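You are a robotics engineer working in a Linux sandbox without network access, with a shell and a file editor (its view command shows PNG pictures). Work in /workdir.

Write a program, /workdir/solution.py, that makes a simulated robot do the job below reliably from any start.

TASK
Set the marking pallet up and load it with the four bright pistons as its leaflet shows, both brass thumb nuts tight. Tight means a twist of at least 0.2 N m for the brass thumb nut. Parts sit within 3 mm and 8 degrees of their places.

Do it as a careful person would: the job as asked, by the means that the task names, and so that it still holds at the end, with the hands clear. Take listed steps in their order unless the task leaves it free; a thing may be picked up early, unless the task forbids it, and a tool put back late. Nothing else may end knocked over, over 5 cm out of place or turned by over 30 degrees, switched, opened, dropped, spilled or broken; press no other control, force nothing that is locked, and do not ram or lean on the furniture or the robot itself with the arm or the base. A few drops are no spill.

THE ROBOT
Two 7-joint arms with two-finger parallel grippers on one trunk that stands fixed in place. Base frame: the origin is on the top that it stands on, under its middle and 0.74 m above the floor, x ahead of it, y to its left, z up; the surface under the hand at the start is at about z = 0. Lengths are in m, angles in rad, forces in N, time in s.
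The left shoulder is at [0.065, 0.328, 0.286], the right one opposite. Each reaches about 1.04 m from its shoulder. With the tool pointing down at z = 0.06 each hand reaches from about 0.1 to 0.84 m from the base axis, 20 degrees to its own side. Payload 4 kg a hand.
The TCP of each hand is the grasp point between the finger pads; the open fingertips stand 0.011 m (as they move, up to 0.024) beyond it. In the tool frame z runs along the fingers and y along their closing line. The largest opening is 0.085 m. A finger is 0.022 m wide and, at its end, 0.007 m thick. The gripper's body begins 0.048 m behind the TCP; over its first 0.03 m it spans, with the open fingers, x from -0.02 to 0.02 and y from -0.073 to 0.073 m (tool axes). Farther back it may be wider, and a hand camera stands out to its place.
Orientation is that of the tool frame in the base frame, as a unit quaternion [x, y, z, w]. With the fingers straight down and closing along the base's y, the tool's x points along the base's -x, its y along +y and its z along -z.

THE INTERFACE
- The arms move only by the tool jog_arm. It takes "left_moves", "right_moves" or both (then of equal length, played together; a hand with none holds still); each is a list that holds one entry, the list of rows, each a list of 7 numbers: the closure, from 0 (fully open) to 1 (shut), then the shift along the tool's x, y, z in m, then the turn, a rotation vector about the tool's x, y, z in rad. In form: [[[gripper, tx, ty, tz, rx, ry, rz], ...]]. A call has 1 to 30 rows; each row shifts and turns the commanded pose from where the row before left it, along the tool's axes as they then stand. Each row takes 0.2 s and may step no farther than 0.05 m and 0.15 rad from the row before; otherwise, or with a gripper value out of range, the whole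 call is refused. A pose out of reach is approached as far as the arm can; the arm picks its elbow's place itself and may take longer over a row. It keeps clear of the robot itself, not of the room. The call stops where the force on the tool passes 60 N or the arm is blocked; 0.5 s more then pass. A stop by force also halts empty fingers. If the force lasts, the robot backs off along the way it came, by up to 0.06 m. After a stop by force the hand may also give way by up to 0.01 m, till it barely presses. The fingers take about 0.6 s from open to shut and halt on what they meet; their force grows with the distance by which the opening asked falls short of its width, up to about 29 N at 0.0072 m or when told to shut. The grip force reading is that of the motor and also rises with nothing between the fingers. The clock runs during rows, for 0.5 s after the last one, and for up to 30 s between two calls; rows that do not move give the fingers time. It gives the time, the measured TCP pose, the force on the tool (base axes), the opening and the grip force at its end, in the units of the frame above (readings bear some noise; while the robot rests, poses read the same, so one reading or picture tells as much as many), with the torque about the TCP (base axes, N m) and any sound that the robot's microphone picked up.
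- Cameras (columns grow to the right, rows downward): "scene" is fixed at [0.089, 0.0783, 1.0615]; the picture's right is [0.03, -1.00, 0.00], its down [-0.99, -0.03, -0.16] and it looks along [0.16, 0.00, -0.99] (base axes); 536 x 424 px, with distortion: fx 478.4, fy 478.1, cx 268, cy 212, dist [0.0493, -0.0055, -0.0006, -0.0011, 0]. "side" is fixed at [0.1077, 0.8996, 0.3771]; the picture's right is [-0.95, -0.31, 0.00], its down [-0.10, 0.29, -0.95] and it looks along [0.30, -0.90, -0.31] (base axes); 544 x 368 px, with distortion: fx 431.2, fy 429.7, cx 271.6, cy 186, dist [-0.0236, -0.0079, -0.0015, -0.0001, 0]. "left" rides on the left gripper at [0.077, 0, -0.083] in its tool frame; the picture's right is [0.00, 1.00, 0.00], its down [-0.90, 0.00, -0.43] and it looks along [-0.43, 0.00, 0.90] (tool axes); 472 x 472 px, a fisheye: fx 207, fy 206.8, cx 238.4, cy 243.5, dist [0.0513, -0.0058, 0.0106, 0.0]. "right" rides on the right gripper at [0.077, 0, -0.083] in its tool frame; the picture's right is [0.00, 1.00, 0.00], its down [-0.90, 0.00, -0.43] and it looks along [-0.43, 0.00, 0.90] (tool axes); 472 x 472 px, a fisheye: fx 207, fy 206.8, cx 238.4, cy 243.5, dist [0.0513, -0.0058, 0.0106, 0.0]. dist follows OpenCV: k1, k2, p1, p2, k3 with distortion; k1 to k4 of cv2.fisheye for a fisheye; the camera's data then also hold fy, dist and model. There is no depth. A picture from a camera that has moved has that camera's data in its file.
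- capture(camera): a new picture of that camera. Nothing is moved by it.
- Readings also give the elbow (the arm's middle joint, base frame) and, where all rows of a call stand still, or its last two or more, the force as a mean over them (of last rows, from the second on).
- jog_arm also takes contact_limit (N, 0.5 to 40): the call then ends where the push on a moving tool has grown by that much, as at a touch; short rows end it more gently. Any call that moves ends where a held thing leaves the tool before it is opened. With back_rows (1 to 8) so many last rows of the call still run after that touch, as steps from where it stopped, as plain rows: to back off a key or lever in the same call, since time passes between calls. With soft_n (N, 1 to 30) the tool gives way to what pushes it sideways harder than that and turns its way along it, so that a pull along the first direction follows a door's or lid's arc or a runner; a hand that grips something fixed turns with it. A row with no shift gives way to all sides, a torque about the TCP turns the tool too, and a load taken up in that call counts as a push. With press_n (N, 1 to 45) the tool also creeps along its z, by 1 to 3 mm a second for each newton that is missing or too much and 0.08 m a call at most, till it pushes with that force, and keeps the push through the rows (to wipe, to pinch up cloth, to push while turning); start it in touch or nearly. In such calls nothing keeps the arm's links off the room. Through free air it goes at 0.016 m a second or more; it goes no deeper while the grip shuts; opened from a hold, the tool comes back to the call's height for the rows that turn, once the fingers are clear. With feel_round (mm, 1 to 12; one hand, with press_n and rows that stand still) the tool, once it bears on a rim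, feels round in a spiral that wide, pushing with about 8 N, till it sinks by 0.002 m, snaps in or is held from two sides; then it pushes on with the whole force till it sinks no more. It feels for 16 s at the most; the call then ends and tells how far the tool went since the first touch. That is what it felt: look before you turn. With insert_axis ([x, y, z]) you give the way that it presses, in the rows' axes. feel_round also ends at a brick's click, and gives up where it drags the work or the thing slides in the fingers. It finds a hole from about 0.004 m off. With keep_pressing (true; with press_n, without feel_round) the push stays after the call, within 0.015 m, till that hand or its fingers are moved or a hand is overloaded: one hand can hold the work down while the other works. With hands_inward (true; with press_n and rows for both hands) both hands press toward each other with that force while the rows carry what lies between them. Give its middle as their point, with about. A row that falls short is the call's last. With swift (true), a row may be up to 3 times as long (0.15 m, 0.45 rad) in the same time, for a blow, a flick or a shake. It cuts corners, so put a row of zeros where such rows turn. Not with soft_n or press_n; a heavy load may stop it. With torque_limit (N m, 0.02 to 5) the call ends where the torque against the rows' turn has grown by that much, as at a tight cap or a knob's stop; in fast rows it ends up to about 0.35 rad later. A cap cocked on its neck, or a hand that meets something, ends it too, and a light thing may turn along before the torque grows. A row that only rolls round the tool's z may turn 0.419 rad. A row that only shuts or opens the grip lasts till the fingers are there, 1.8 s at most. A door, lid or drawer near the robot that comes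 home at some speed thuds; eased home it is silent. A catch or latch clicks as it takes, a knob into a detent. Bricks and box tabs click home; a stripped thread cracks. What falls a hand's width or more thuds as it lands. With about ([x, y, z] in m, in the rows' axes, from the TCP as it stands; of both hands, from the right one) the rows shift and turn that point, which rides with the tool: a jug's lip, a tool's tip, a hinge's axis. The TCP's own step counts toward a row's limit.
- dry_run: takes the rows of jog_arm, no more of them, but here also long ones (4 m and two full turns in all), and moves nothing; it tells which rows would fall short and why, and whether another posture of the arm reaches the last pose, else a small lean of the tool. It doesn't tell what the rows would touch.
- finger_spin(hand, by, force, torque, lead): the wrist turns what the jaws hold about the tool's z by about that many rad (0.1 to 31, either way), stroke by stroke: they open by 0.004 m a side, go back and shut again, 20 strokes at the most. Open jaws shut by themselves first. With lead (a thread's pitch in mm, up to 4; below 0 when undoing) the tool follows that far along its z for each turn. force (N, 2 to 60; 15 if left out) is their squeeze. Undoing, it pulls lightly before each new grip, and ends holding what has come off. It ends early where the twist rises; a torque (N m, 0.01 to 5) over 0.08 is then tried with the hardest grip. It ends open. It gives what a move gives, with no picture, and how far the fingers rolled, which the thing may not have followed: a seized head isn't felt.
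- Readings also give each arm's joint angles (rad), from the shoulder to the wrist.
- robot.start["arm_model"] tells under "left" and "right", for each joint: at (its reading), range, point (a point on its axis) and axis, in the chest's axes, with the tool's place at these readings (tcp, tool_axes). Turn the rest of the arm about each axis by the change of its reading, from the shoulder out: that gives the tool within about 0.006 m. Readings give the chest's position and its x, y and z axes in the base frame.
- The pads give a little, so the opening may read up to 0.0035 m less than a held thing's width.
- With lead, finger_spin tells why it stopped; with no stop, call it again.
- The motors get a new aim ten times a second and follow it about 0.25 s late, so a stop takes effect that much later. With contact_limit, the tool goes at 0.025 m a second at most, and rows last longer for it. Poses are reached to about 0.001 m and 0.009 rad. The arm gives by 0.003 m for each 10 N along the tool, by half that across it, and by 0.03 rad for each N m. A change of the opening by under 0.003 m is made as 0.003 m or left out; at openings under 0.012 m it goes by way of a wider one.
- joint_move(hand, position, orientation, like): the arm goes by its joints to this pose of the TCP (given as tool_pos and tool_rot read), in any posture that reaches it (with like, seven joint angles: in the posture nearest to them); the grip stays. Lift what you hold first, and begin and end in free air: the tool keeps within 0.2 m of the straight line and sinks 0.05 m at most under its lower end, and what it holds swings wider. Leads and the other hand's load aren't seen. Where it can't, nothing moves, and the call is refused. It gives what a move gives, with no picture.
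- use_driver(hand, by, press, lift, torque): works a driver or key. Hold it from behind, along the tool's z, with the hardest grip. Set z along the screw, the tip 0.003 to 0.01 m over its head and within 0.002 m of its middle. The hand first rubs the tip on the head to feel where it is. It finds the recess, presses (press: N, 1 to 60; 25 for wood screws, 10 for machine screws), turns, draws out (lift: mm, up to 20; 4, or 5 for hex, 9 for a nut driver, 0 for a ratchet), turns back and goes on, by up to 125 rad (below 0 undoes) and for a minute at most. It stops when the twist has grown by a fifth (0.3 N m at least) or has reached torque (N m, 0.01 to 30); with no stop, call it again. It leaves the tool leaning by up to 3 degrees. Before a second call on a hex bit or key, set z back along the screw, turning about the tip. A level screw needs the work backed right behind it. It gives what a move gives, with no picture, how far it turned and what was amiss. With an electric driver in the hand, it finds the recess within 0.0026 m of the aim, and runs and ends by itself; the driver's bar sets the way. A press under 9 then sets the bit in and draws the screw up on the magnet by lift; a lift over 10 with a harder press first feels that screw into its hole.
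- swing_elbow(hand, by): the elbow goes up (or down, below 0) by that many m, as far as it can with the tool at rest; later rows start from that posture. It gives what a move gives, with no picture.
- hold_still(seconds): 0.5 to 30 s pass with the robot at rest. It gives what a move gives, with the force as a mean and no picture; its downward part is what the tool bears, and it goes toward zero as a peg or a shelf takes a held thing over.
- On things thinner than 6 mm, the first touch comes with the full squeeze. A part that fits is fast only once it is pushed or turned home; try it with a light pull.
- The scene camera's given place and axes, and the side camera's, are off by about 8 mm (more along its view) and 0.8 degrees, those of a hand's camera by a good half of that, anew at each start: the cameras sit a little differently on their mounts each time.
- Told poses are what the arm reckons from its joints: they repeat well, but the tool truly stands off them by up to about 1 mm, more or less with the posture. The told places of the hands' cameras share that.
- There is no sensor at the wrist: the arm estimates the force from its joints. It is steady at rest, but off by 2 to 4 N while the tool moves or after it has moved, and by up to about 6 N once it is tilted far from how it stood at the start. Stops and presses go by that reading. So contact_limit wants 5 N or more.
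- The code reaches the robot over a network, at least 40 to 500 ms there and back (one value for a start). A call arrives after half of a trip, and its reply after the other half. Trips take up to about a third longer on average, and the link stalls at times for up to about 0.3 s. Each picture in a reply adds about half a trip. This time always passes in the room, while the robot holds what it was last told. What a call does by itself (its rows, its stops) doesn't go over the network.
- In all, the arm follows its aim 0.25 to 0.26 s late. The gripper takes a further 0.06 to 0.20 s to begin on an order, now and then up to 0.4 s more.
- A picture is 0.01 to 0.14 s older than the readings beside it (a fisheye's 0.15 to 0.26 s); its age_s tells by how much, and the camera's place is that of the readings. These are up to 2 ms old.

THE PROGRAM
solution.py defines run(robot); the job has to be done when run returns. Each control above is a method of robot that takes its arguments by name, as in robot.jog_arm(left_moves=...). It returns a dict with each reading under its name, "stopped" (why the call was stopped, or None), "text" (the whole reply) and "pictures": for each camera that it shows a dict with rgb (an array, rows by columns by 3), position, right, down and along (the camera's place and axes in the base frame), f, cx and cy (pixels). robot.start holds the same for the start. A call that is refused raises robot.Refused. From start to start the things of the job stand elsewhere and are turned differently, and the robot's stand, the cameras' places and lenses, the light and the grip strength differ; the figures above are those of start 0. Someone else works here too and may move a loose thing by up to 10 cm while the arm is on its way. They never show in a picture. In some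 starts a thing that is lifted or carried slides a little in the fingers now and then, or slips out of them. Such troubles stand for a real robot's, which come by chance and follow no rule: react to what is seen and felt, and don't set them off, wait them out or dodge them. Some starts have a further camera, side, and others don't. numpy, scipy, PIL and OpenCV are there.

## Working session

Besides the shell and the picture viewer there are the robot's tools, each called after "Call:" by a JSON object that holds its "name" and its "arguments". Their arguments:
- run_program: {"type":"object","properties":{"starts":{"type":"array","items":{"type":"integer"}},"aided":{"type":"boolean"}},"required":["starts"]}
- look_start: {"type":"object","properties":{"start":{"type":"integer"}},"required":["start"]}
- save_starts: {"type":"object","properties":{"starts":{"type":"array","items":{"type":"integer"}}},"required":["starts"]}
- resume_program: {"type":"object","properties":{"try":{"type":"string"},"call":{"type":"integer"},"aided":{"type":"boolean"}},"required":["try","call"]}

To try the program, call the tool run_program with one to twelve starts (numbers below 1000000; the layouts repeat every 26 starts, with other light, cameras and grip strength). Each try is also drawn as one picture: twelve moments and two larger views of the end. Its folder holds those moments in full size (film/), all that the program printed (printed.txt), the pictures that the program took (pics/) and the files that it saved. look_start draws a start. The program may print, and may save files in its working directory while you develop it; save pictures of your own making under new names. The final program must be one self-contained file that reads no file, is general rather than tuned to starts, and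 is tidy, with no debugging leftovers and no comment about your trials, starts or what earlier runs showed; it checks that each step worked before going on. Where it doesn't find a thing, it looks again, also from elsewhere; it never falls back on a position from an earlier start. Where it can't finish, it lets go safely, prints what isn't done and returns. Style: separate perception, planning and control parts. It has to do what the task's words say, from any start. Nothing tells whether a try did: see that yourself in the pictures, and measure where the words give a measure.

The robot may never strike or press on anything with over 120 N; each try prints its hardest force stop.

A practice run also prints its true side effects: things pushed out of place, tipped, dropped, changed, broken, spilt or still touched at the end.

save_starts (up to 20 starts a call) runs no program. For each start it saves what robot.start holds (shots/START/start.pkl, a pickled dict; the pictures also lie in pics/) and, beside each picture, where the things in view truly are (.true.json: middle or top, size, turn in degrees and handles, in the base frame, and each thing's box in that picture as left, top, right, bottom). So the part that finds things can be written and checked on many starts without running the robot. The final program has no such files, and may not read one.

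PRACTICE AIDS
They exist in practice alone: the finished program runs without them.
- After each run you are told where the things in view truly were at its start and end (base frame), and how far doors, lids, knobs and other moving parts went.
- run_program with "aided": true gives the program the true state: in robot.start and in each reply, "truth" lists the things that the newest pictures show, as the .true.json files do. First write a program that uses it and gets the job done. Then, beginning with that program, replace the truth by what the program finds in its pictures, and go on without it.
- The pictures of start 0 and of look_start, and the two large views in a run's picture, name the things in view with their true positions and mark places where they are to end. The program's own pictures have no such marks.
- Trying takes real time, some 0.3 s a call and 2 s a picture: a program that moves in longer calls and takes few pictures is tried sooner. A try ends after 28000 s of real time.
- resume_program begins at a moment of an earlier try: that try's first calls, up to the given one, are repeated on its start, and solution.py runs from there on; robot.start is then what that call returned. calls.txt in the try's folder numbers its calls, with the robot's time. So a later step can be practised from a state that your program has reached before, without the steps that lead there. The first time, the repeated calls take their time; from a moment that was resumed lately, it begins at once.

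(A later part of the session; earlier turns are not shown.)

```bash
cd /workdir && wc -l src/* && cat src/80_handler.py
```

```text
    18 src/00_head.py
   101 src/10_geometry.py
   160 src/15_solid.py
    95 src/20_chain.py
    47 src/25_hand.py
   211 src/30_parts.py
   138 src/40_camera.py
   141 src/45_fit.py
    14 src/47_calibrate.py
   121 src/50_layout.py
   219 src/55_detect.py
    60 src/56_ground.py
   429 src/58_scene.py
   129 src/60_space.py
   349 src/65_planner.py
   152 src/70_arm.py
   163 src/75_scout.py
   367 src/80_handler.py
    80 src/90_job.py
  2994 total
# ======================================================================================
# Control: taking and putting parts
# ======================================================================================


class Handler:
    """Takes parts and puts them down, and checks each move by sight and by feel."""

    def __init__(self, scout):
        self.scout, self.rig, self.scene = scout, scout.rig, scout.scene
        self.shunned = []

    # ---- where a part can go ----

    def place_targets(self, part):
        """The open places for a part on which no other part lies."""
        kind, strays = part.kind, joined(other.solid for other in self.scene.strays() if other is not part)
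        targets = [place_target(kind, self.scene.pallet, goal) for goal in self.scene.open_goals(kind)]
        return [t for t in targets if strays.distance(apply(t.frames[0], kind.model.hull)).min() > 0]

    def bench_targets(self, part, stance):
        spots = spare_spots(self.scene, part, [arm.chain for arm in self.rig.arms], self.rig.stand)
        return bench_targets(part.kind, spots, stance)

    def stopovers(self, part, stance, onward):
        """Ways of putting a part on the bench in a stance, by the cost of going on to one of some targets."""
        targets = self.bench_targets(part, stance)
        if np.isclose(stance[2, 2], math.cos(math.radians(TIPPING))):
            return [Target(target.frames, cost=3 * REGRASP) for target in targets]
        for arm in self.rig.arms if targets else ():
            planner, extra = self.scout.planner(arm, part), REGRASP + ARM_CHANGE * (arm is not self.scout.arm)
            grasps = planner.grasps_for(Part(part.kind, targets[0].frames[0], STEADY), onward)
            for target in targets:
                station = planner.picking(Part(part.kind, target.frames[0], STEADY), onward, grasps,
                                          limit=min(target.cost, min(t.cost for t in targets) + AWKWARD) - extra)
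                target.cost = station.cost + extra if station else target.cost
        return sorted(targets, key=lambda target: target.cost)

    def best_way(self, part, targets, best=None):
        """The cost, arm and grasp that bring a part to one of some targets, unless a better way is known."""
        for arm in sorted(self.rig.arms, key=lambda arm: arm is not self.scout.arm) if targets else ():
            extra = ARM_CHANGE * (arm is not self.scout.arm)
            station = self.scout.planner(arm, part).picking(
                part, targets, reachable_grasps(part), self.shunned, best[0] - extra if best else np.inf)
            best = (station.cost + extra, arm, station, targets) if station else best
        return best

    def choose(self, part):
        """How to take a part: to its place if that can well be done, else to where it can be gripped anew.

        A fallen part may have to be put down several times: in the open, and then more nearly upright.
        A fallen piston is always stood up first, so that its bore can be found.
        """
        targets = self.place_targets(part)
        way = None if part.fallen and part.kind in PISTONS else self.best_way(part, targets)
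        for i, stance in enumerate(stances(part) if targets else ()):
            if not way or way[0] > (UNTRIED if i else AWKWARD):
                stopovers = self.stopovers(part, stance, targets)
                way, targets = self.best_way(part, stopovers, way), targets + stopovers[:16]
        return way and way[1:]

    def go_to_work(self, part, plan):
        """Takes the arm for which a plan gives the better station to its entry; gives the station."""
        ways = [(arm, plan(self.scout.planner(arm, part))) for arm in self.rig.arms]
        arm, station = min(((arm, station) for arm, station in ways if station), default=(None, None),
                           key=lambda way: way[1].cost + ARM_CHANGE * (way[0] is not self.scout.arm))
        if station is None:
            raise Trouble(f"found no room for the fingers at the {part.kind.name}")
        self.scout.employ(arm)
        self.scout.go(arm, station.entry)
        return station

    # ---- taking ----

    def track(self, arm, part, planned, station, at_hand=False):
        """Looks at a part again, and gives the station's pose moved along with it.

        Between the fingers it can be hard to make out; unless it shows elsewhere, they are left to feel for it.
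        """
        kind = planned.kind
        self.scene.update(self.rig.look(arm), part, FAIR if at_hand else np.inf)
        if at_hand and part not in self.scene.parts and self.scene.missing(kind):
            self.scene.parts.append(part)
        if part.goal is not None:
            raise Trouble(f"the {kind.name} is in its place already")
        distance, angle = kind.mismatch(part.frame, planned.frame, kind.is_round and part.fallen)
        if part not in self.scene.parts or part.kind is not kind or distance > 0.007 or angle > 0.3:
            self.scene.expect_change(planned.middle, kind)
            raise Trouble(f"the {kind.name} is not where it was seen")
        return kind.twin(part.frame, planned.frame, kind.is_round) @ inverse(planned.frame) @ station.tool

    def grip(self, arm, part, planned, station, tool):
        """Brings the fingers round a part and shuts them."""
        kind, grip = part.kind, station.grip
        stopped = arm.jog(tool, step=0.005, pause=1, contact_limit=9)
        if stopped and gap(arm.tool, tool)[0] > 0.003:
            raise Trouble(f"the fingers met something on their way to the {kind.name}")
        tool = self.track(arm, part, planned, station, at_hand=True)
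        if gap(tool, arm.aim)[0] > MM or gap(tool, arm.aim)[1] > 0.03:
            arm.jog(tool, step=0.003, contact_limit=9)
        hold = squared(grip, inverse(arm.tool) @ part.frame)
        arm.set_opening(0)
        if abs(arm.opening - grip.width) > 0.004:
            self.scene.expect_change(part.middle, kind)
            part.since = self.scene.epoch
            arm.set_opening(max(arm.opening, grip.width) + PLAY)
            raise Trouble(f"the fingers did not shut on the {kind.name}")
        self.scene.parts.remove(part)
        arm.kind, arm.grip, arm.hold, arm.gripped = kind, grip, hold, hold

    def square_up(self, part):
        """Squeezes a part that leaves no room for a grip as it lies, which turns it square to the fingers."""
        station = self.go_to_work(part, lambda planner: planner.squeezing(part, self.shunned))
        arm, hover = self.scout.arm, station.tool @ pose(-HOVER * Z)
        self.shunned.append(station.tool)
        arm.set_opening(station.grip.width + PLAY)
        arm.jog(hover)
        arm.jog(station.tool, step=0.005, contact_limit=9)
        arm.set_opening(0)
        arm.set_opening(arm.opening + PLAY)
        arm.jog(hover, step=0.012)

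    def take(self, part, arm, station):
        """Takes a part and lifts it."""
        planned = copy.copy(part)
        self.scout.employ(arm)
        self.shunned.append(station.tool)
        if not self.scout.reach(arm, station.entry):
            self.shunned += [station.tool] * 3
            raise Trouble(f"found no way for the arm to the {part.kind.name}")
        arm.set_opening(self.scout.planner(arm, part).widest_opening(station.grip.width, station.tool))
        tool = self.track(arm, part, planned, station)
        if not part.trusted and part.kind.model.colour not in BRIGHT:
            raise Trouble(f"what was taken for a {part.kind.name} does not look like one from near")
        hover = tool @ pose(-HOVER * Z)
        arm.jog(hover)
        try:
            self.grip(arm, part, planned, station, tool)
        except Trouble:
            arm.jog(hover)
            raise
        self.shunned.clear()
        lift = max(least_lift(arm.kind), carry_lift(arm.kind, part.frame))
        if arm.chain.refine(arm.posture, shifted(arm.aim, (lift + 0.02) * Z), 8)[1] > MM:
            lift = least_lift(arm.kind)
        arm.rise(lift, step=0.015)
        self.scout.check_load(arm)

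    def move(self, part):
        """Brings a part to its place, or to where it can be taken better; failing that, looks at things anew."""
        way = self.choose(part)
        if way:
            arm, station, targets = way
            self.take(part, arm, station)
            self.put(targets)
            return
        if part.fallen:
            with contextlib.suppress(Trouble):
                self.square_up(part)
        self.scene.parts = [other for other in self.scene.parts if other is not part]
        self.scene.expect_change(self.scene.pallet[:3, 3], part.kind)
        self.scout.look_at(part.middle, 0.17)
        raise Trouble(f"found no way to bring the {part.kind.name} to its place")

    # ---- putting ----

    def measure_hold(self, arm):
        """Looks at the held part and the pallet in one picture."""
        self.scout.check_load(arm)
        view = self.rig.look(arm)
        fit = self.scene.find_held(view, arm.kind, arm.tool, arm.hold, arm.gripped, apply(arm.gripped, arm.grip.centre))
        if fit.support > 0.4:
            arm.hold = fit.frame
        view.blockers += arm.load().moved(arm.tool).grown(MM)
        self.scene.follow_pallet(view)
        return view

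    def seat_pose(self, arm, station):
        """The tool's pose that has the held part at its target."""
        frame = station.tool @ station.hold
        if station.target.goal is not None:
            frame = arm.kind.twin(self.scene.pallet @ station.target.goal, frame)
        return frame @ inverse(arm.hold)

    def descend(self, arm, seat):
        """Lets the held part straight down till it bears; gives how far over its seat that is."""
        arm.rise(seat[2, 3] - 0.002 - arm.aim[2, 3], step=0.003, contact_limit=8)
        self.scout.check_load(arm)
        return arm.tool[2, 3] - seat[2, 3]

    def lower(self, arm, seat):
        """Lets the held part down, feeling for the way in where it catches; tells whether it got near enough.

        The mask plate can catch on the studs' shoulders just over its place, so less slack lets it off at first.
        """
        arm.jog(shifted(seat, (arm.kind.entry - arm.kind.proud + 0.002) * Z))
        for attempt in range(3):
            if attempt:
                arm.feel_for_hole(10, 0.003)
            slack = 0.0025 if arm.kind in PISTONS else 0.0015 if arm.kind is MASK and attempt < 2 else 0.005
            if self.descend(arm, seat) < slack:
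                return True
        return False

    def peck(self, arm, seat, rim, offset, axes):
        """Lets the held pin down at the likeliest spot still untried, till its tip is past a rim.

        The rim's height and the offset round which the spots lie, along some axes, count from the seat.
        """
        spots = np.array(list(itertools.product(np.linspace(-4, 4, 21) * MM, repeat=len(axes)))) @ axes
        odds, height = np.exp(-0.5 * (norm(spots) / 0.0015) ** 2), arm.tool[2, 3] - seat[2, 3]
        for _ in range(4 * len(axes) + 1):
            if height > rim - 0.003:
                hover = min(height + 0.002, rim + 0.007)
                arm.jog(shifted(seat, offset + spots[np.argmax(odds)] + hover * Z), step=0.003)
                height = self.descend(arm, seat)
                odds *= ramp(norm((offset + spots - (arm.tool - seat)[:3, 3])[:, :2]), 0.001, 0.003)
        return height <= rim - 0.003

    def thread_pin(self, arm, seat, goal):
        """Finds the hole in the tab, then swings the tab till the pin finds the pallet's hole too.

        Feeling round under load would swing the pin between the pads, so it is lifted between tries.
        """
        offset = self.scene.tab_offset(goal)
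        offset *= norm(offset) > 0.8 * MM
        if not self.peck(arm, seat, PIN.entry, offset, [X, Y]):
            return False
        over_hole = (arm.aim - seat)[:3, 3] * [1, 1, 0] - offset
        return (self.peck(arm, seat, PIN.entry - TAB_HEIGHT * MM, over_hole, [self.scene.pallet[:3, 0]])
                and (arm.tool[2, 3] - seat[2, 3] < 0.003 or self.descend(arm, seat) < 0.005))

    def insert(self, arm, station):
        """Lines the held part up over its target by sight and lets it down; tells whether it got there."""
        kind, goal = arm.kind, station.target.goal
        entry = 0.0 if goal is None else kind.entry
        seat = self.seat_pose(arm, station)
        arm.jog(shifted(seat, (arm.aim[2, 3] - seat[2, 3]) * Z))
        arm.jog(shifted(seat, (entry + 0.007) * Z), step=0.005, pause=1, contact_limit=12)
        view = self.measure_hold(arm)
        seat = self.seat_pose(arm, station)
        if gap(arm.tool, shifted(seat, (entry + 0.007) * Z))[0] > 0.012:
            return False
        if goal is None:
            return self.descend(arm, shifted(seat, -0.004 * Z)) < 0.012
        if kind is PIN:
            self.scene.follow_tab(view, goal)
            return self.thread_pin(arm, seat, goal)
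        return self.lower(arm, shifted(seat, kind.proud * Z))

    def bring(self, arm, targets):
        """Carries the held part to one of some targets; gives the station if it's ready to be let go there."""
        shunned = []
        for _ in range(4):
            station = targets and self.scout.planner(arm).placing(arm.kind, arm.grip, arm.hold, targets, shunned)
            if not station:
                break
            if not self.scout.reach(arm, station.entry):
                shunned.append(station.tool)
                continue
            arm.play([np.zeros(6)])
            self.measure_hold(arm)
            seat = self.seat_pose(arm, station)
            targets = [t if t.goal is None else place_target(arm.kind, self.scene.pallet, t.goal) for t in targets]
            if gap(seat, station.tool)[0] > 0.02 or gap(seat, station.tool)[1] > 0.2:
                continue
            height = arm.aim[2, 3]
            if self.insert(arm, station):
                return station
            arm.rise(max(0.0, height - arm.aim[2, 3]), step=0.012)
            targets = [t for t in targets if t.goal is not None or not t.shares_spot(station.target)]
        return None

    def draw_back(self, arm, width):
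        """Opens the fingers, lifts them clear and gives a picture of what they held."""
        arm.set_opening(max(arm.opening, width + PLAY))
        arm.rise(0.05, step=0.012, pause=1)
        return self.rig.look(arm)

    def let_go(self, arm, station):
        """Releases the held part, and looks whether it stays where it was put.

        A pin that lies on its tab looks much like one that stands in it, so in doubt it is identified afresh.
        """
        scene, kind, goal, frame = self.scene, arm.kind, station.target.goal, arm.tool @ arm.hold
        if goal is not None:
            frame = shifted(kind.twin(scene.pallet @ goal, frame, kind.symmetry == 1), kind.proud * Z)
        arm.kind = None
        view = self.draw_back(arm, arm.grip.width)
        part = scene.find_seated(view, kind, frame)
        scene.parts.append(part)
        if kind is PIN and goal is not None:
            scene.follow_tab(view, goal)
        if kind is not PIN or part.score > 0.7:
            scene.notice_seated(part)
        if part.goal is not None or part.score > SURE and scene.stud_under(part) is not None:
            scene.follow_pallet(view)
        else:
            scene.expect_change(frame[:3, 3], kind)
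            scene.update(view, part)
        arm.rise(max(0.0, arm.chain.tool(station.entry)[2, 3] - arm.aim[2, 3]))

    def put(self, targets):
        """Puts the held part at one of some targets, or failing that on the bench."""
        arm = self.scout.arm
        station = self.bring(arm, targets)
        if station is None:
            self.put_aside(arm)
        else:
            self.let_go(arm, station)

    def put_aside(self, arm):
        """Puts the held part on a free spot of the bench, or failing that right where it is."""
        part = Part(arm.kind, arm.tool @ arm.hold, LEANING)
        tries = (self.bring(arm, self.bench_targets(part, stance)) for stance in stances(part))
        station = next(filter(None, tries), None)
        if station is None:
            arm.rise(-apply(arm.tool, arm.balls()[:, :3])[:, 2].min(), step=0.004, contact_limit=8)
            station = Station(arm.tool, arm.posture, 0.0, Target(None), arm.grip, arm.hold)
        self.let_go(arm, station)

    # ---- the thumb nuts ----

    def felt_twist(self, arm):
        """Turns a nut a little with the hardest grip; its twist is what the wrist loses on letting go."""
        arm.set_opening(0)
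        arm.jog(arm.aim @ flat_pose(0, 0, 0, 0.1))
        gripped = arm.torque[2]
        arm.set_opening(NUT.width + PLAY)
        return gripped - arm.torque[2]

    def screw_down(self, arm, tool):
        """Spins a nut down its stud and tightens it; tells whether it is felt to be tight.

        A leaning hand wanders off the nut as it spins, so it is set back on it more often.
        """
        stint = 15.0 if np.pi - tilt_of(tool) < 0.02 else 5.0
        for spun in np.arange(0, 80, stint):
            height = max(NUT.proud - spun / (2 * np.pi) * THREAD_PITCH * MM, MM)
            aim = shifted(tool @ flat_pose(0, 0, 0, yaw_of(inverse(tool) @ arm.aim)), height * Z)
            arm.set_opening(NUT.width + 2 * PLAY)
            if arm.jog(aim, step=0.005, contact_limit=9) and gap(arm.tool, aim)[0] > 0.004:
                return False
            if arm.spin(stint, 1.6 * TIGHT, THREAD_PITCH):
                arm.make_room_to_roll(0.9)
                twists = []
                while len(twists) < 8 and max(twists, default=0) < 1.25 * TIGHT:
                    twists.append(self.felt_twist(arm))
                if max(twists) > TIGHT:
                    return True
        return False

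    def tighten(self, nut):
        """Tightens a nut that sits on its stud; it counts once it is felt to be tight and seen to be down."""
        scene, seat = self.scene, self.scene.pallet @ self.scene.stud_under(nut)
        station = self.go_to_work(nut, lambda planner: planner.spinning(seat))
        arm = self.scout.arm
        tight = self.screw_down(arm, station.tool)
        view = self.draw_back(arm, NUT.width + PLAY)
        seen = scene.find_seated(view, NUT, seat, nut)
        if tight:
            scene.claim_goal(seen)
        if seen.goal is None:
            scene.expect_change(seat[:3, 3], NUT)
            scene.update(view, nut)
            raise Trouble("a thumb nut is not tight yet")
        vars(nut).update(vars(seen))
```

```bash
cd /workdir && cat src/90_job.py src/75_scout.py src/70_arm.py
```

```text
# ======================================================================================
# Control: the job
# ======================================================================================


class Job:
    """Works through the leaflet's steps in their order."""

    def __init__(self, robot):
        self.scout = Scout(robot)
        self.handler, self.scene = Handler(self.scout), self.scout.scene

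    def find(self, kind):
        """The loose parts of a kind, the surest first; looks round where something may have changed."""
        scene, scout = self.scene, self.scout
        changed, scene.changed = scene.changed, None
        if changed is not None and norm(changed[:2] - scene.pallet[:2, 3]) < 0.2:
            scout.inspect()
        if scene.missing(kind):
            scene.ground.searched[:] = False
            if changed is not None:
                scout.look_at(changed, 0.22)
            scout.search([kind], scene.middle() if changed is None else changed)
        least = FAIR if kind.model.colour in BRIGHT else np.inf
        parts = [part for part in scene.loose(kind) if part.trusted or part.score > (least if part.fallen else LIKELY)]
        return sorted(parts, key=lambda part: (not part.trusted, part not in scene.strays(), -part.score))

    def advance(self, kind):
        """Brings one more part of a kind to its place, or nearer to it."""
        parts = self.find(kind)
        if self.scene.next_kind() is not kind:
            return
        if not parts:
            raise Trouble(f"found no {kind.name}")
        part = parts[0]
        if kind in PISTONS:
            self.scout.find_bore(part)
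        if self.scene.stud_under(part) is not None:
            self.handler.tighten(part)
        elif part in self.scene.loose(kind):
            self.handler.move(part)

    def work(self):
        """Each step gets some spare tries, and the pallet is inspected before the next one begins."""
        tries = {kind: 12 + 2 * len(kind.goals) for kind in STEPS}
        while (kind := self.scene.next_kind()) and tries[kind]:
            tries[kind] -= 1
            try:
                self.advance(kind)
                if not self.scene.open_goals(kind):
                    self.scout.inspect()
            except Trouble as trouble:
                print(trouble)
                self.free_hands()

    def free_hands(self):
        for arm in self.scout.rig.arms:
            if arm.kind:
                with contextlib.suppress(Trouble):
                    self.handler.put_aside(arm)

    def finish(self):
        """Lets go, takes the hands away and reports."""
        self.free_hands()
        for arm in self.scout.rig.arms:
            if arm.rest is not None:
                with contextlib.suppress(Trouble):
                    self.scout.park(arm)
        undone = [f"{len(goals)} x {kind.name}" for kind in STEPS if (goals := self.scene.open_goals(kind))]
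        print("Not done: " + ", ".join(undone) if undone else "The pallet is set up and loaded; both nuts are tight.")


def run(robot):
    job = Job(robot)
    try:
        job.scout.survey()
        job.work()
    except Trouble as trouble:
        print(trouble)
    job.finish()
# ======================================================================================
# Control: getting about and looking
# ======================================================================================

CALIBRATION_VIEWS = ((0.36, 0, 0, (0, 0)), (0.25, -70, 0, (0, 22)), (0.19, -150, 0, (-12, 0)),
                     (0.25, 0, -15, (10, 0)), (0.25, 70, 0, (0, -22)))
INSPECTION_VIEWS = ((0.24, 0, 0, (0, 24)), (0.24, 0, 0, (0, -24)))
PLAIN_BORE = 0.6


class Scout:
    """Takes the arms through free space, and keeps the scene up to date from their cameras."""

    def __init__(self, robot):
        self.rig, self.scene = Rig(robot), Scene()
        self.cameras = list(robot.start["pictures"])
        self.first_views = [self.rig.view(picture) for picture in robot.start["pictures"].values()]
        self.arm = None

    def planner(self, arm, but=None):
        other = self.rig.other(arm)
        solid = self.scene.obstacles(but) + self.rig.stand + other.solid(other.rest)
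        return Planner(arm.chain, solid, arm.posture)

    def reach(self, arm, posture):
        """Takes an arm to a posture by a free route; tells whether it got there."""
        for _ in range(3):
            solid = self.scene.obstacles() + self.rig.stand + self.rig.other(arm).solid()
            route = Space(arm.chain, solid).route(arm.posture, posture, arm.balls())
            if route is not None and arm.follow(route):
                return True
            self.check_load(arm)
            if arm.tool[2, 3] < 2 * CARRY_HEIGHT:
                arm.rise(0.03, step=0.005, contact_limit=12)
            elif route is None:
                break
        return False

    def go(self, arm, posture):
        if not self.reach(arm, posture):
            raise Trouble("found no way for the arm")
        self.check_load(arm)

    def check_load(self, arm):
        if arm.has_lost_load():
            kind, arm.kind = arm.kind, None
            self.scene.expect_change(arm.tool[:3, 3], kind)
            raise Trouble(f"the {kind.name} slipped out of the fingers")

    def park(self, arm):
        if travel(arm.posture, arm.rest) > 0.1:
            self.go(arm, arm.rest)

    def employ(self, arm):
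        """Clears the way for one arm, and measures its camera if that is still to do."""
        self.park(self.rig.other(arm))
        if arm.mount is None:
            self.calibrate(arm)
        self.arm = arm

    def view_from(self, arm, point, distance, **wishes):
        """A picture of a point, or None if the arm can't get where it would show it."""
        posture = self.planner(arm).vantage(point, distance, **wishes)
        if posture is None or not self.reach(arm, posture):
            return None
        arm.set_opening(FULL_OPENING)
        return self.rig.look(arm)

    def look_at(self, point, distance, focus=None, **wishes):
        view = self.view_from(self.arm, point, distance, **wishes)
        if view:
            self.scene.update(view, focus if focus and self.scene.in_sight(view, focus) else None)

    def find_bore(self, piston):
        """Looks at a standing piston from the sides, first where its pin bore seems to be, till that shows plainly."""
        facing = self.arm.facing(piston.middle)
        for side in facing + np.radians([45, -45, 90, 0, 70]):
            if piston.bore >= PLAIN_BORE or piston.fallen or piston not in self.scene.parts:
                return
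            side = yaw_of(piston.frame) + np.pi / 2 if piston.bore > 0 else side
            turns = {sign: wrap(side - sign * math.radians(70) - facing, np.pi) for sign in (-1, 1)}
            sign = min(turns, key=lambda sign: abs(turns[sign]))
            self.look_at(piston.middle, 0.2, piston, yaw=facing + turns[sign], bearing=np.radians([-20, sign * 45]))

    def pallet_views(self, arm, layout, offset=0.0):
        """Pictures of the pallet from distances, yaws, pitches and bearings; yaw 0 faces away from the arm."""
        centre = self.scene.pallet[:3, 3]
        views = [self.view_from(arm, centre, distance, yaw=arm.facing(centre) + offset + math.radians(yaw),
                                pitch=math.radians(pitch), bearing=np.radians(bearing))
                 for distance, yaw, pitch, bearing in layout]
        return [view for view in views if view]

    def calibrate(self, arm):
        """Measures a hand's camera on the pallet, and the pallet with it."""
        scene = self.scene
        for offset in (0.0, 0.5, -0.5):
            views = self.pallet_views(arm, CALIBRATION_VIEWS, offset)
            if len(views) < 3:
                continue
            pallet = scene.pallet if scene.views else levelled(find_pallet(views[0]).frame)
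            mount, fit = calibrate([(view, view.blockers + scene.solids()) for view in views], pallet)
            if fit.support > 0.7:
                break
        else:
            raise Trouble(f"the {arm.side} hand's camera could not be measured")
        arm.mount = mount
        scene.set_pallet(fit.frame)
        for view in views:
            view.trust = 1
        if not scene.views:
            scene.read_layout(self.first_views + views)
        for view in views:
            scene.update(view)

    def find_layout(self):
        """Finds the pallet; where the arms may hide it, they are drawn up and aside for another look."""
        self.scene.read_layout(self.first_views)
        for _ in range(2):
            if self.scene.pallet is None:
                for arm in self.rig.arms:
                    arm.jog(shifted(arm.aim, [0, math.copysign(0.1, arm.chain.shoulder[1]), 0.04]), contact_limit=12)
                self.first_views = [self.rig.capture(camera) for camera in self.cameras]
                self.scene.read_layout(self.first_views)
        if self.scene.pallet is None:
            raise Trouble("found no pallet")

    def survey(self):
        """Finds the pallet, the kit board and all the parts."""
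        scene = self.scene
        self.find_layout()
        for arm in self.rig.arms:
            arm.rest = rest_posture(arm.chain, scene.obstacles() + self.rig.stand)
        self.employ(min(self.rig.arms, key=lambda arm: -arm.chain.shoulder[1] * scene.middle()[1]))
        if scene.kit is not None:
            for along in (0.1, -0.06):
                self.look_at(scene.kit[:3, 3] + along * X, 0.26)
        self.search(STEPS, scene.middle())

    def search(self, kinds, near):
        """Follows hints and looks over the bench, from a point outward, till none of some kinds is missing."""
        scene, spots, checked = self.scene, self.scene.ground.spots, []
        wanted = (scene.obstacles()[1:].distance(spots + 0.03 * Z) > 0) & (self.rig.stand.distance(spots) > 0.01)
        wanted &= (spots[..., 1] < scene.bench_end) & (spots[..., 1] > scene.bench_end - 0.9)
        while missing := [kind for kind in kinds if scene.missing(kind)]:
            hints = [hint for hint in scene.hints(missing, near) if all(norm(hint[0] - p) > 0.04 for p in checked)]
            if hints:
                point, part = hints[0]
                checked.append(point)
                self.look_at(point, 0.17, part)
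            elif (spot := scene.ground.next_search(wanted, near)) is not None:
                self.look_at(spot, 0.27)
            else:
                return

    def inspect(self):
        """Looks at the pallet from two sides, and checks that what was seated still is."""
        square = wrap(yaw_of(self.scene.pallet) + np.pi / 2 - self.arm.facing(self.scene.pallet[:3, 3]), np.pi)
        views = self.pallet_views(self.arm, INSPECTION_VIEWS, square)
        for view in views:
            self.scene.follow_pallet(view)
        self.scene.check_seated(views)
        for view in views:
            self.scene.update(view)
# ======================================================================================
# Control: the arms
# ======================================================================================

LEG, SHORT_LEG = 1.1, 0.09


class Trouble(Exception):
    """A step did not go as planned; it may go better when tried again."""


class Arm:
    """One arm's readings and moves, and what it holds."""

    def __init__(self, rig, side, start):
        self.rig, self.side = rig, side
        self.chain = Chain(start["arm_model"][side], start["chest position"])
        self.read(start)
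        self.aim, self.closure = self.tool, 0.0
        self.mount = self.rest = self.kind = self.grip = self.hold = self.gripped = None

    def read(self, reply):
        turn_now = Rotation.from_quat(reply[self.side + "_tool_rot"]).as_matrix()
        self.tool = pose(reply[self.side + "_tool_pos"], turn_now)
        self.posture = np.array(reply[self.side + "_joint angles"], float)
        self.force = np.array(reply[self.side + "_ft_force"], float)
        self.torque = np.array(reply[self.side + "_torque"], float)
        self.opening = float(reply[self.side + "_opening"])

    def solid(self, posture=None):
        if posture is None:
            return arm_solid(self.chain, self.posture) + (hand_solid(self.opening) + fittings()).moved(self.tool)
        hand = hand_solid(FULL_OPENING) + fittings()
        return arm_solid(self.chain, posture) + hand.moved(self.chain.tool(posture))

    def facing(self, point):
        """The yaw that points from this arm's base to a point."""
        return math.atan2(*(point - self.chain.shoulder)[1::-1])

    def load(self):
        return self.kind.model.solid.moved(self.hold) if self.kind else Solid()

    def balls(self):
        return np.vstack([hand_balls(round(self.opening, 3), 0.012), self.load().balls(0.008)])

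    def has_lost_load(self):
        width = self.grip.width if self.kind else 0.0
        return self.opening < min(width - 0.004, 0.6 * width + 0.01)

    def play(self, rows, **options):
        """Plays rows of shifts and turns; gives why they were stopped, if they were."""
        for first in range(0, len(rows), 30):
            moves = [[[self.closure, *map(float, row)] for row in rows[first:first + 30]]]
            reply = self.rig.call("jog_arm", **{self.side + "_moves": moves}, **options)
            if reply["stopped"] or "commanded pose" in reply["text"] or "press_n" in options:
                self.aim = self.tool
                return reply["stopped"] or "the pose was not reached"
        return None

    def jog(self, goal, step=0.03, spin=0.12, pause=0, **options):
        """Goes straight to a pose; gives why it was stopped, if it was."""
        distance, angle = gap(self.aim, goal)
        way = between(self.aim, goal, np.linspace(0, 1, 2 + int(max(distance / step, angle / spin))))
        rows = [(*move[:3, 3], *rotvec(move[:3, :3])) for move in inverse(way[:-1]) @ way[1:]]
        start, self.aim = self.aim, goal
        stopped = self.play(rows + [np.zeros(6)] * pause, **options)
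        if stopped and "row's line" in stopped and distance > MM:
            self.aim = between(start, goal, (self.tool - start)[:3, 3] @ (goal - start)[:3, 3] / distance ** 2)
        return stopped

    def rise(self, height, **options):
        stopped = self.jog(shifted(self.aim, height * Z), **options)
        if height > 0.02 and gap(self.aim, self.tool)[0] > 1.4 * MM:
            self.aim = self.tool
        return stopped

    def set_opening(self, opening):
        self.closure = float(np.clip(1 - opening / FULL_OPENING, 0, 1))
        self.play([np.zeros(6)])

    def follow(self, route):
        """Goes by the joints from posture to posture; tells whether it got there."""
        for posture in route:
            legs = 1 + int(np.abs(posture - self.posture)[:6].max() / LEG)
            if not all(self.move_joints(leg) for leg in np.linspace(self.posture, posture, legs + 1)[1:]):
                return False
        return True

    def move_joints(self, posture, splits=4):
        """One straight move of the joints. If it is refused it is made in halves, and the last bit by rows."""
        tool = self.chain.tool(posture)
        try:
            stopped = self.rig.call(
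                "joint_move", hand=self.side, position=tool[:3, 3].tolist(), like=posture.tolist(),
                orientation=Rotation.from_matrix(tool[:3, :3]).as_quat().tolist())["stopped"]
            self.aim = self.tool if stopped else tool
        except Trouble:
            if travel(posture, self.posture) > SHORT_LEG:
                halves = ((self.posture + posture) / 2, posture)
                return splits > 0 and all(self.move_joints(half, splits - 1) for half in halves)
            stopped = self.jog(tool, step=0.01, contact_limit=12)
        elbows = self.chain.joints(np.array([posture, self.posture]))[1]
        return not stopped and norm(elbows[0] - elbows[1]) < 0.07 and gap(self.tool, tool)[0] < 0.012

    def feel_for_hole(self, force, radius):
        """Presses the held part straight down and feels round till it sinks."""
        self.play([np.zeros(6)] * 2, press_n=force, feel_round=radius / MM, insert_axis=(-self.tool[2, :3]).tolist())

    def spin(self, angle, torque, pitch):
        """Screws what lies between the fingers on; tells whether it came to a stop."""
        reply = self.rig.call("finger_spin", hand=self.side, by=angle, force=15, torque=torque, lead=pitch)
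        self.aim, self.closure = self.tool, 1 - self.opening / FULL_OPENING
        return "twist" in reply["text"]

    def make_room_to_roll(self, angle):
        """Rolls the open hand back if its last joint is too near its limit to roll on by an angle."""
        if self.posture[6] + angle > self.chain.high[6] - 0.1:
            self.jog(self.aim @ flat_pose(0, 0, 0, -angle))


class Rig:
    """The robot: passes calls on, keeps the arms' readings and takes pictures."""

    def __init__(self, robot):
        self.robot = robot
        self.arms = [Arm(self, side, robot.start) for side in ("left", "right")]
        self.stand = stand_solid([arm.chain for arm in self.arms])

    def call(self, name, **arguments):
        try:
            reply = getattr(self.robot, name)(**arguments)
        except self.robot.Refused as refusal:
            raise Trouble(f"the robot refused {name}: {refusal}") from refusal
        for arm in self.arms:
            arm.read(reply)
        return reply

    def other(self, arm):
        return next(other for other in self.arms if other is not arm)

    def view(self, picture):
        body = self.stand + joined(arm.solid() for arm in self.arms)
        return View(picture, body[body.distances(np.array(picture["position"], float)) > 0.012])

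    def capture(self, camera):
        return self.view(self.robot.capture(camera=camera)["pictures"][camera])

    def look(self, arm):
        view = self.capture(arm.side)
        if arm.mount is not None:
            view.frame, view.trust = view.told @ arm.mount, 1
        return view
```

```bash
cd /workdir && grep -n "thumb nut" runs/036_start104/printed.txt | head -40 | cut -c1-200; ls runs/036_start104 | head; cat dev/log.sh; cat dev/hooks.py
```

```text
22:     + thumb nut (469.8 315.3 20.0) yaw -0.1 tilt 0.0 sc 0.83 gr 2.17 S
71:     thumb nut (471.0 372.0 20.0) yaw 2.0 tilt 0.0 sc 0.94 gr 1.25 S
72:     thumb nut (469.9 316.3 20.0) yaw 0.0 tilt 0.0 sc 1.04 gr 1.21 S
1552:== STATE 1053 thumb nut
1553:== PICK thumb nut (471.6 372.0 20.0) yaw 2.4 tilt 0.0 sc 0.91 gr 0.87 S left cost 0.5 pitch 0 grip 0 goal 0.6s
1557:     focus thumb nut (471.6 371.7 20.0) yaw 2.1 tilt 0.0 sc 0.80 gr 0.91 S d [ 0.  -0.3 -0. ] r [-0.  -0.  -0.3]
1561:     focus thumb nut (471.6 372.5 20.0) yaw 2.1 tilt 0.0 sc 0.91 gr 0.62 S d [-0.   0.9  0. ] r [ 0. -0.  0.]
1564:the thumb nut slipped out of the fingers
1565:== STATE 1061 thumb nut
1569:     + thumb nut (480.4 381.3 41.0) yaw -27.1 tilt 128.4 sc 0.69 gr 0.91 L
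1570:== PICK thumb nut (470.7 316.1 20.0) yaw 3.0 tilt 0.0 sc 0.90 gr 0.97 S left cost 0.4 pitch 0 grip 0 goal 0.2s
1574:     focus thumb nut (470.9 316.2 20.0) yaw 4.2 tilt 0.0 sc 0.92 gr 0.92 S d [0.2 0.1 0. ] r [ 0.  -0.   1.2]
1578:     focus thumb nut (470.8 316.2 20.0) yaw 5.3 tilt 0.0 sc 0.95 gr 0.62 S d [-0.  0.  0.] r [ 0.  -0.   1.1]
1582:== DROP thumb nut (446.8 278.2 109.9) yaw 9.9 tilt 8.5
1585:the thumb nut slipped out of the fingers
1586:== STATE 1075 thumb nut
1590:     + thumb nut (483.6 308.6 20.0) yaw -0.0 tilt 0.0 sc 0.78 gr 0.95 S
1591:== PICK thumb nut (483.6 308.6 20.0) yaw -0.0 tilt 0.0 sc 0.78 gr 0.95 S left cost 0.4 pitch 0 grip 0 goal 0.2s
1595:     focus thumb nut (485.6 309.1 20.0) yaw -1.0 tilt 0.0 sc 0.75 gr 0.91 S d [1.9 0.5 0. ] r [-0.  -0.  -0.9]
1599:     focus thumb nut (485.6 309.6 20.0) yaw -0.6 tilt 0.0 sc 0.63 gr 0.62 S d [0.  0.5 0. ] r [-0.  -0.   0.4]
1618:     seated thumb nut (343.5 152.7 80.1) yaw -1.4 tilt 0.0 sc 0.50 gr 0.90 S vs release d [ 1.4 -0.7 -0.4] r [ 0.  0. -0.] vs goal d [0.7 1.4 6.6] r [-0.  0. -0.]
1619:     focus thumb nut (344.1 152.3 73.5) yaw -91.0 tilt 0.0 sc 0.81 gr 0.88 S d [ 0.6 -0.3 -6.6] r [  0.   -0.  -89.6]
1621:== STATE 1098 thumb nut
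1655:     seated thumb nut (342.3 155.2 73.1) yaw -91.0 tilt 0.1 sc 0.57 gr 0.88 S vs release d [-1.8  0.1 -0.4] r [0.1 0.  0. ] vs goal d [-1.8  0.1 -0.4] r [0.1 0.  0. ]
1656:     focus thumb nut (341.9 156.4 73.5) yaw -90.2 tilt 0.0 sc 0.81 gr 0.83 S d [-3.4 -0.6  0. ] r [ 0.   0.  -0.1]
1657:a thumb nut is not tight yet
1658:== STATE 1126 thumb nut
1693:     seated thumb nut (343.6 154.4 73.4) yaw -91.0 tilt 0.0 sc 0.50 gr 0.87 S vs release d [-0.5  1.4 -0.1] r [0. 0. 0.] vs goal d [-0.5  1.4 -0.1] r [ 0.  0. -0.]
1694:     focus thumb nut (343.1 157.5 73.5) yaw -90.3 tilt 0.0 sc 0.80 gr 0.82 S d [-3.6  0.6  0. ] r [-0.  0. -0.]
1695:a thumb nut is not tight yet
1696:== STATE 1155 thumb nut
1731:     seated thumb nut (343.3 154.1 73.5) yaw -91.1 tilt 0.0 sc 0.50 gr 0.88 S vs release d [0.1 0.7 0. ] r [0. 0. 0.] vs goal d [0.1 0.7 0. ] r [0. 0. 0.]
1732:     focus thumb nut (342.8 157.1 73.5) yaw -90.7 tilt 0.0 sc 0.81 gr 0.83 S d [-2.5 -1.   0. ] r [-0.   0.   0.1]
1733:a thumb nut is not tight yet
1734:== STATE 1184 thumb nut
1769:     seated thumb nut (340.8 155.1 72.9) yaw -91.1 tilt 0.1 sc 0.77 gr 0.88 S vs release d [-0.7 -1.8 -0.6] r [0.1 0.  0. ] vs goal d [-0.7 -1.8 -0.6] r [0.1 0.  0. ]
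1770:     focus thumb nut (343.6 154.9 73.5) yaw -87.9 tilt 0.0 sc 0.71 gr 0.83 S d [-0.2  0.   0. ] r [-0.  -0.   2.7]
1771:a thumb nut is not tight yet
1772:== STATE 1213 thumb nut
1807:     seated thumb nut (341.4 156.6 72.7) yaw -91.2 tilt 0.1 sc 0.77 gr 0.88 S vs release d [-2.1 -1.2 -0.8] r [ 0.1  0.  -0. ] vs goal d [-2.1 -1.2 -0.8] r [0.1 0.  0. ]
calls.txt
film
film.png
log_00.pkl
log_01.pkl
log_02.pkl
log_03.pkl
log_04.pkl
log_05.pkl
log_06.pkl
#!/bin/bash
# brief log of a run
grep -v "^  #\|held sup\|pallet sup\|== STATE\|focus\|seated\|update " runs/$1/printed.txt | cut -c1-${2:-150}


# ---------------- dev hooks ----------------
import pickle, time, sys, os, traceback
np.set_printoptions(precision=3, suppress=True, linewidth=220)
def show(F): return '(%.1f %.1f %.1f) yaw %.1f tilt %.1f' % (*(F[:3, 3] * 1000), np.degrees(yaw_of(F)), np.degrees(tilt_of(F)))
def rel(A, B):
    D = inverse(A) @ B
    return 'd %s r %s' % ((D[:3, 3] * 1000).round(1), np.degrees(rotvec(D[:3, :3])).round(1))
DEV = dict(n=0, job=None)
class Recorder:
    def __init__(s, robot):
        s._r, s.Refused, s.start = robot, robot.Refused, robot.start
        s.f = type(robot).__name__ != 'Fake'
        s.dump('start', {}, robot.start)
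    def dump(s, name, kw, r):
        if not s.f: return
        if isinstance(r, dict):
            r = dict(r); r['pictures'] = {c: {**p, 'rgb': int(np.asarray(p['rgb']).sum())} for c, p in r.get('pictures', {}).items()}
        with open('log_%02d.pkl' % (DEV['n'] // 150), 'ab') as f: pickle.dump((name, kw, r), f)
    def __getattr__(s, name):
        def call(**kw):
            DEV['n'] += 1
            try: r = getattr(s._r, name)(**kw)
            except s.Refused as e:
                s.dump(name, kw, str(e)); print('  #%d REFUSED' % DEV['n'], name, e); raise
            s.dump(name, kw, r)
            if name == 'capture': print('  #%d capture' % DEV['n']); return r
            side = kw.get('hand') or ('left' if 'left_moves' in kw else 'right')
            extra = ' | '.join(l.replace('the force on the tool changed by as much as was asked; the commanded pose now lies on the row\'s line, as far along as the tool got', 'TOUCH').replace(' (left hand)', '').replace('the left tool went since the first touch', 'went') for l in r['text'].split('\n') if not l.startswith(('time', 'left_', 'right_', 'chest', 'right joints', 'left joints')))
            opts = {k: v for k, v in kw.items() if k not in ('hand', 'position', 'orientation', 'like', 'left_moves', 'right_moves', 'insert_axis')}
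            p = np.array(r[side + '_tool_pos']) * 1000
            aim = [a for a in DEV['job'].scout.rig.arms if a.side == side][0].aim
            err = (p - aim[:3, 3] * 1000).round(1) if name == 'jog_arm' else ''
            print('  #%d %s %s %s %s e%s F%s op %.1f t %.0f %s' % (DEV['n'], side[0], name[:5], opts or '', p.round(1), err, np.array(r[side + '_ft_force']), r[side + '_opening'] * 1000, r['time'], extra))
            return r
        return call
def trace(cls, name, after=None, before=None):
    f = getattr(cls, name)
    def g(*a, **k):
        if before: before(*a, **k)
        t = time.process_time(); r = f(*a, **k)
        if after: after(r, time.process_time() - t, *a, **k)
        return r
    setattr(cls, name, g)
def ptxt(p): return '%s %s sc %.2f gr %.2f %s' % (p.kind.name, show(p.frame), p.score, p.grain * 1000, 'S' if p.spread is STEADY else 'L') + (' bore %.1f' % p.bore if p.kind in PISTONS else '')
def before_update(sc, view, focus=None, enough=0): DEV['parts'] = list(sc.parts); DEV['old'] = None if focus is None else focus.frame
def after_update(r, t, sc, view, focus=None, enough=0):
    for p in sc.parts:
        if p not in DEV['parts']: print('     + ' + ptxt(p))
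    for p in DEV['parts']:
        if p not in sc.parts: print('     - ' + ptxt(p))
    if focus is not None: print('     focus', ptxt(focus), rel(DEV['old'], focus.frame))
    if t > 3: print('     update %.1f s' % t)
trace(Scene, 'update', after_update, before_update)
_held = Scene.find_held
Scene.find_held = lambda sc, *a: _held(*a)
trace(Scene, 'find_held', lambda r, t, sc, v, k, tool, hold, *a: print('     held sup %.2f n %d' % (r.support, r.counts[0]), 'shift', ((apply(r.frame, k.model.middle) - apply(hold, k.model.middle)) * 1000).round(1), 'rot', np.degrees(rotvec(r.frame[:3, :3] @ hold[:3, :3].T)).round(1)))
trace(Scene, 'fit_pallet', lambda r, t, sc, m, v, F, reaches: reaches and print('     pallet sup %.2f n %d' % (r.support, r.counts[0]), rel(sc.pallet, r.frame)))
trace(Handler, 'felt_twist', lambda r, t, *a: print('== TWIST %.3f' % r))
trace(Scout, 'inspect', None, lambda s: print('== INSPECT'))
trace(Scene, 'find_seated', lambda r, t, sc, v, k, F, *a: print('     seated', ptxt(r), 'vs release', rel(F, r.frame), 'vs goal', min((rel(sc.pallet @ g, k.twin(r.frame, sc.pallet @ g)) for g in k.goals if norm((sc.pallet @ g - r.frame)[:2, 3]) < .02), default='')))
trace(Scene, 'follow_tab', lambda r, t, sc, v, g: print('     tab hole off by', (sc.tab_offset(g) * 1000).round(1)))
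trace(Planner, 'spinning', lambda r, t, *a: print('== SPIN', None if r is None else 'lean %.0f cost %.1f' % (180 - np.degrees(tilt_of(r.tool)), r.cost)))
trace(Planner, 'squeezing', lambda r, t, pl, p, s: print('== SQUEEZE', ptxt(p), r and '%s w %.0f cost %.1f' % (show(r.tool), r.grip.width * 1000, r.cost)))
trace(Handler, 'choose', lambda r, t, j, p: print('== NOWAY', ptxt(p)) if not r else print('== PICK', ptxt(p), r[0].side, 'cost %.1f pitch %.0f grip %d' % (r[1].cost, 180 - np.degrees(tilt_of(r[1].hold)), p.kind.grips.index(r[1].grip)), 'goal' if r[1].target.goal is not None else 'STAGE%.0f' % np.degrees(tilt_of(r[1].target.frames[0])), '%.1fs' % t))
trace(Planner, 'placing', lambda r, t, *a: print('== PUT', None if r is None else '%s cost %.1f' % (show(r.tool @ r.hold), r.cost)))
trace(Scout, 'calibrate', lambda r, t, j, a: print('== mount', show(a.mount), 'pallet', show(j.scene.pallet)))
trace(Scout, 'survey', lambda r, t, j: print('== SURVEY\n' + '\n'.join('     ' + ptxt(p) for p in sorted(j.scene.parts, key=lambda p: p.kind.name))))
def save_state(j, kind):
    j = j.scout
    if not j.rig.robot.f: return
    sc = j.scene
    st = dict(n=DEV['n'], start={k: v for k, v in DEV['start'].items() if k != 'pictures'}, arm=j.arm.side, ground={k: getattr(sc.ground, k).astype(bool) for k in ('bare', 'filled', 'searched', 'vacant')}, clutter=vars(sc.clutter),
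              scene={k: getattr(sc, k) for k in ('pallet', 'kit', 'leaflets', 'bench_end', 'changed')},
              arms={a.side: dict(mount=a.mount, rest=a.rest, closure=a.closure, aim=a.aim) for a in j.rig.arms},
              parts=[(STEPS.index(p.kind), p.frame, p.spread is STEADY, p.score, p.grain, [i for i, g in enumerate(p.kind.goals) if g is p.goal], p.bore) for p in sc.parts], upset=[STEPS.index(k) for k in sc.upset])
    pickle.dump(st, open('state_%03d.pkl' % DEV['n'], 'wb')); print('== STATE', DEV['n'], kind.name)
trace(Job, 'advance', None, save_state)
_run, _init = run, Job.__init__
def init(j, robot):
    _init(j, robot); DEV['job'] = j
Job.__init__ = init
def load_state(j):
    st, sc = DEV['state'], j.scene
    vars(sc).update(st['scene']); vars(sc.ground).update(st['ground']); sc.ground.filled = sc.ground.filled.astype(int); sc.clutter = Solid(**st['clutter'])
    for a in j.rig.arms:
        vars(a).update(st['arms'][a.side])
        if a.side == st['arm']: j.arm = a
    sc.upset |= {STEPS[k] for k in st.get('upset', [])}
    for k, F, steady, score, grain, g, *bore in st['parts']:
        sc.parts.append(Part(STEPS[k], F, STEADY if steady else LEANING, score, 0, grain, STEPS[k].goals[g[0]] if g else None, 0, 0))
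def run(robot):
    DEV['start'] = robot.start
    if RESUME:
        sts = [pickle.load(open(f if f[0] == '/' else '/workdir/runs/%s/state_%03d.pkl' % (f.split(':')[0], int(f.split(':')[1])), 'rb')) for f in RESUME.split(',')]
        st = DEV['state'] = min(sts, key=lambda st: sum(norm(a['aim'][:3, 3] - robot.start[s + '_tool_pos']) for s, a in st['arms'].items())); DEV['n'] = st['n']
        robot.start.setdefault('arm_model', st['start']['arm_model']); robot.start.setdefault('pictures', {})
        Scout.survey = load_state
    t = time.time()
    try: _run(Recorder(robot))
    except Exception: print('CRASH'); traceback.print_exc(file=sys.stdout)
    print('real %.0f s cpu %.0f s calls %d' % (time.time() - t, time.process_time(), DEV['n']))
```

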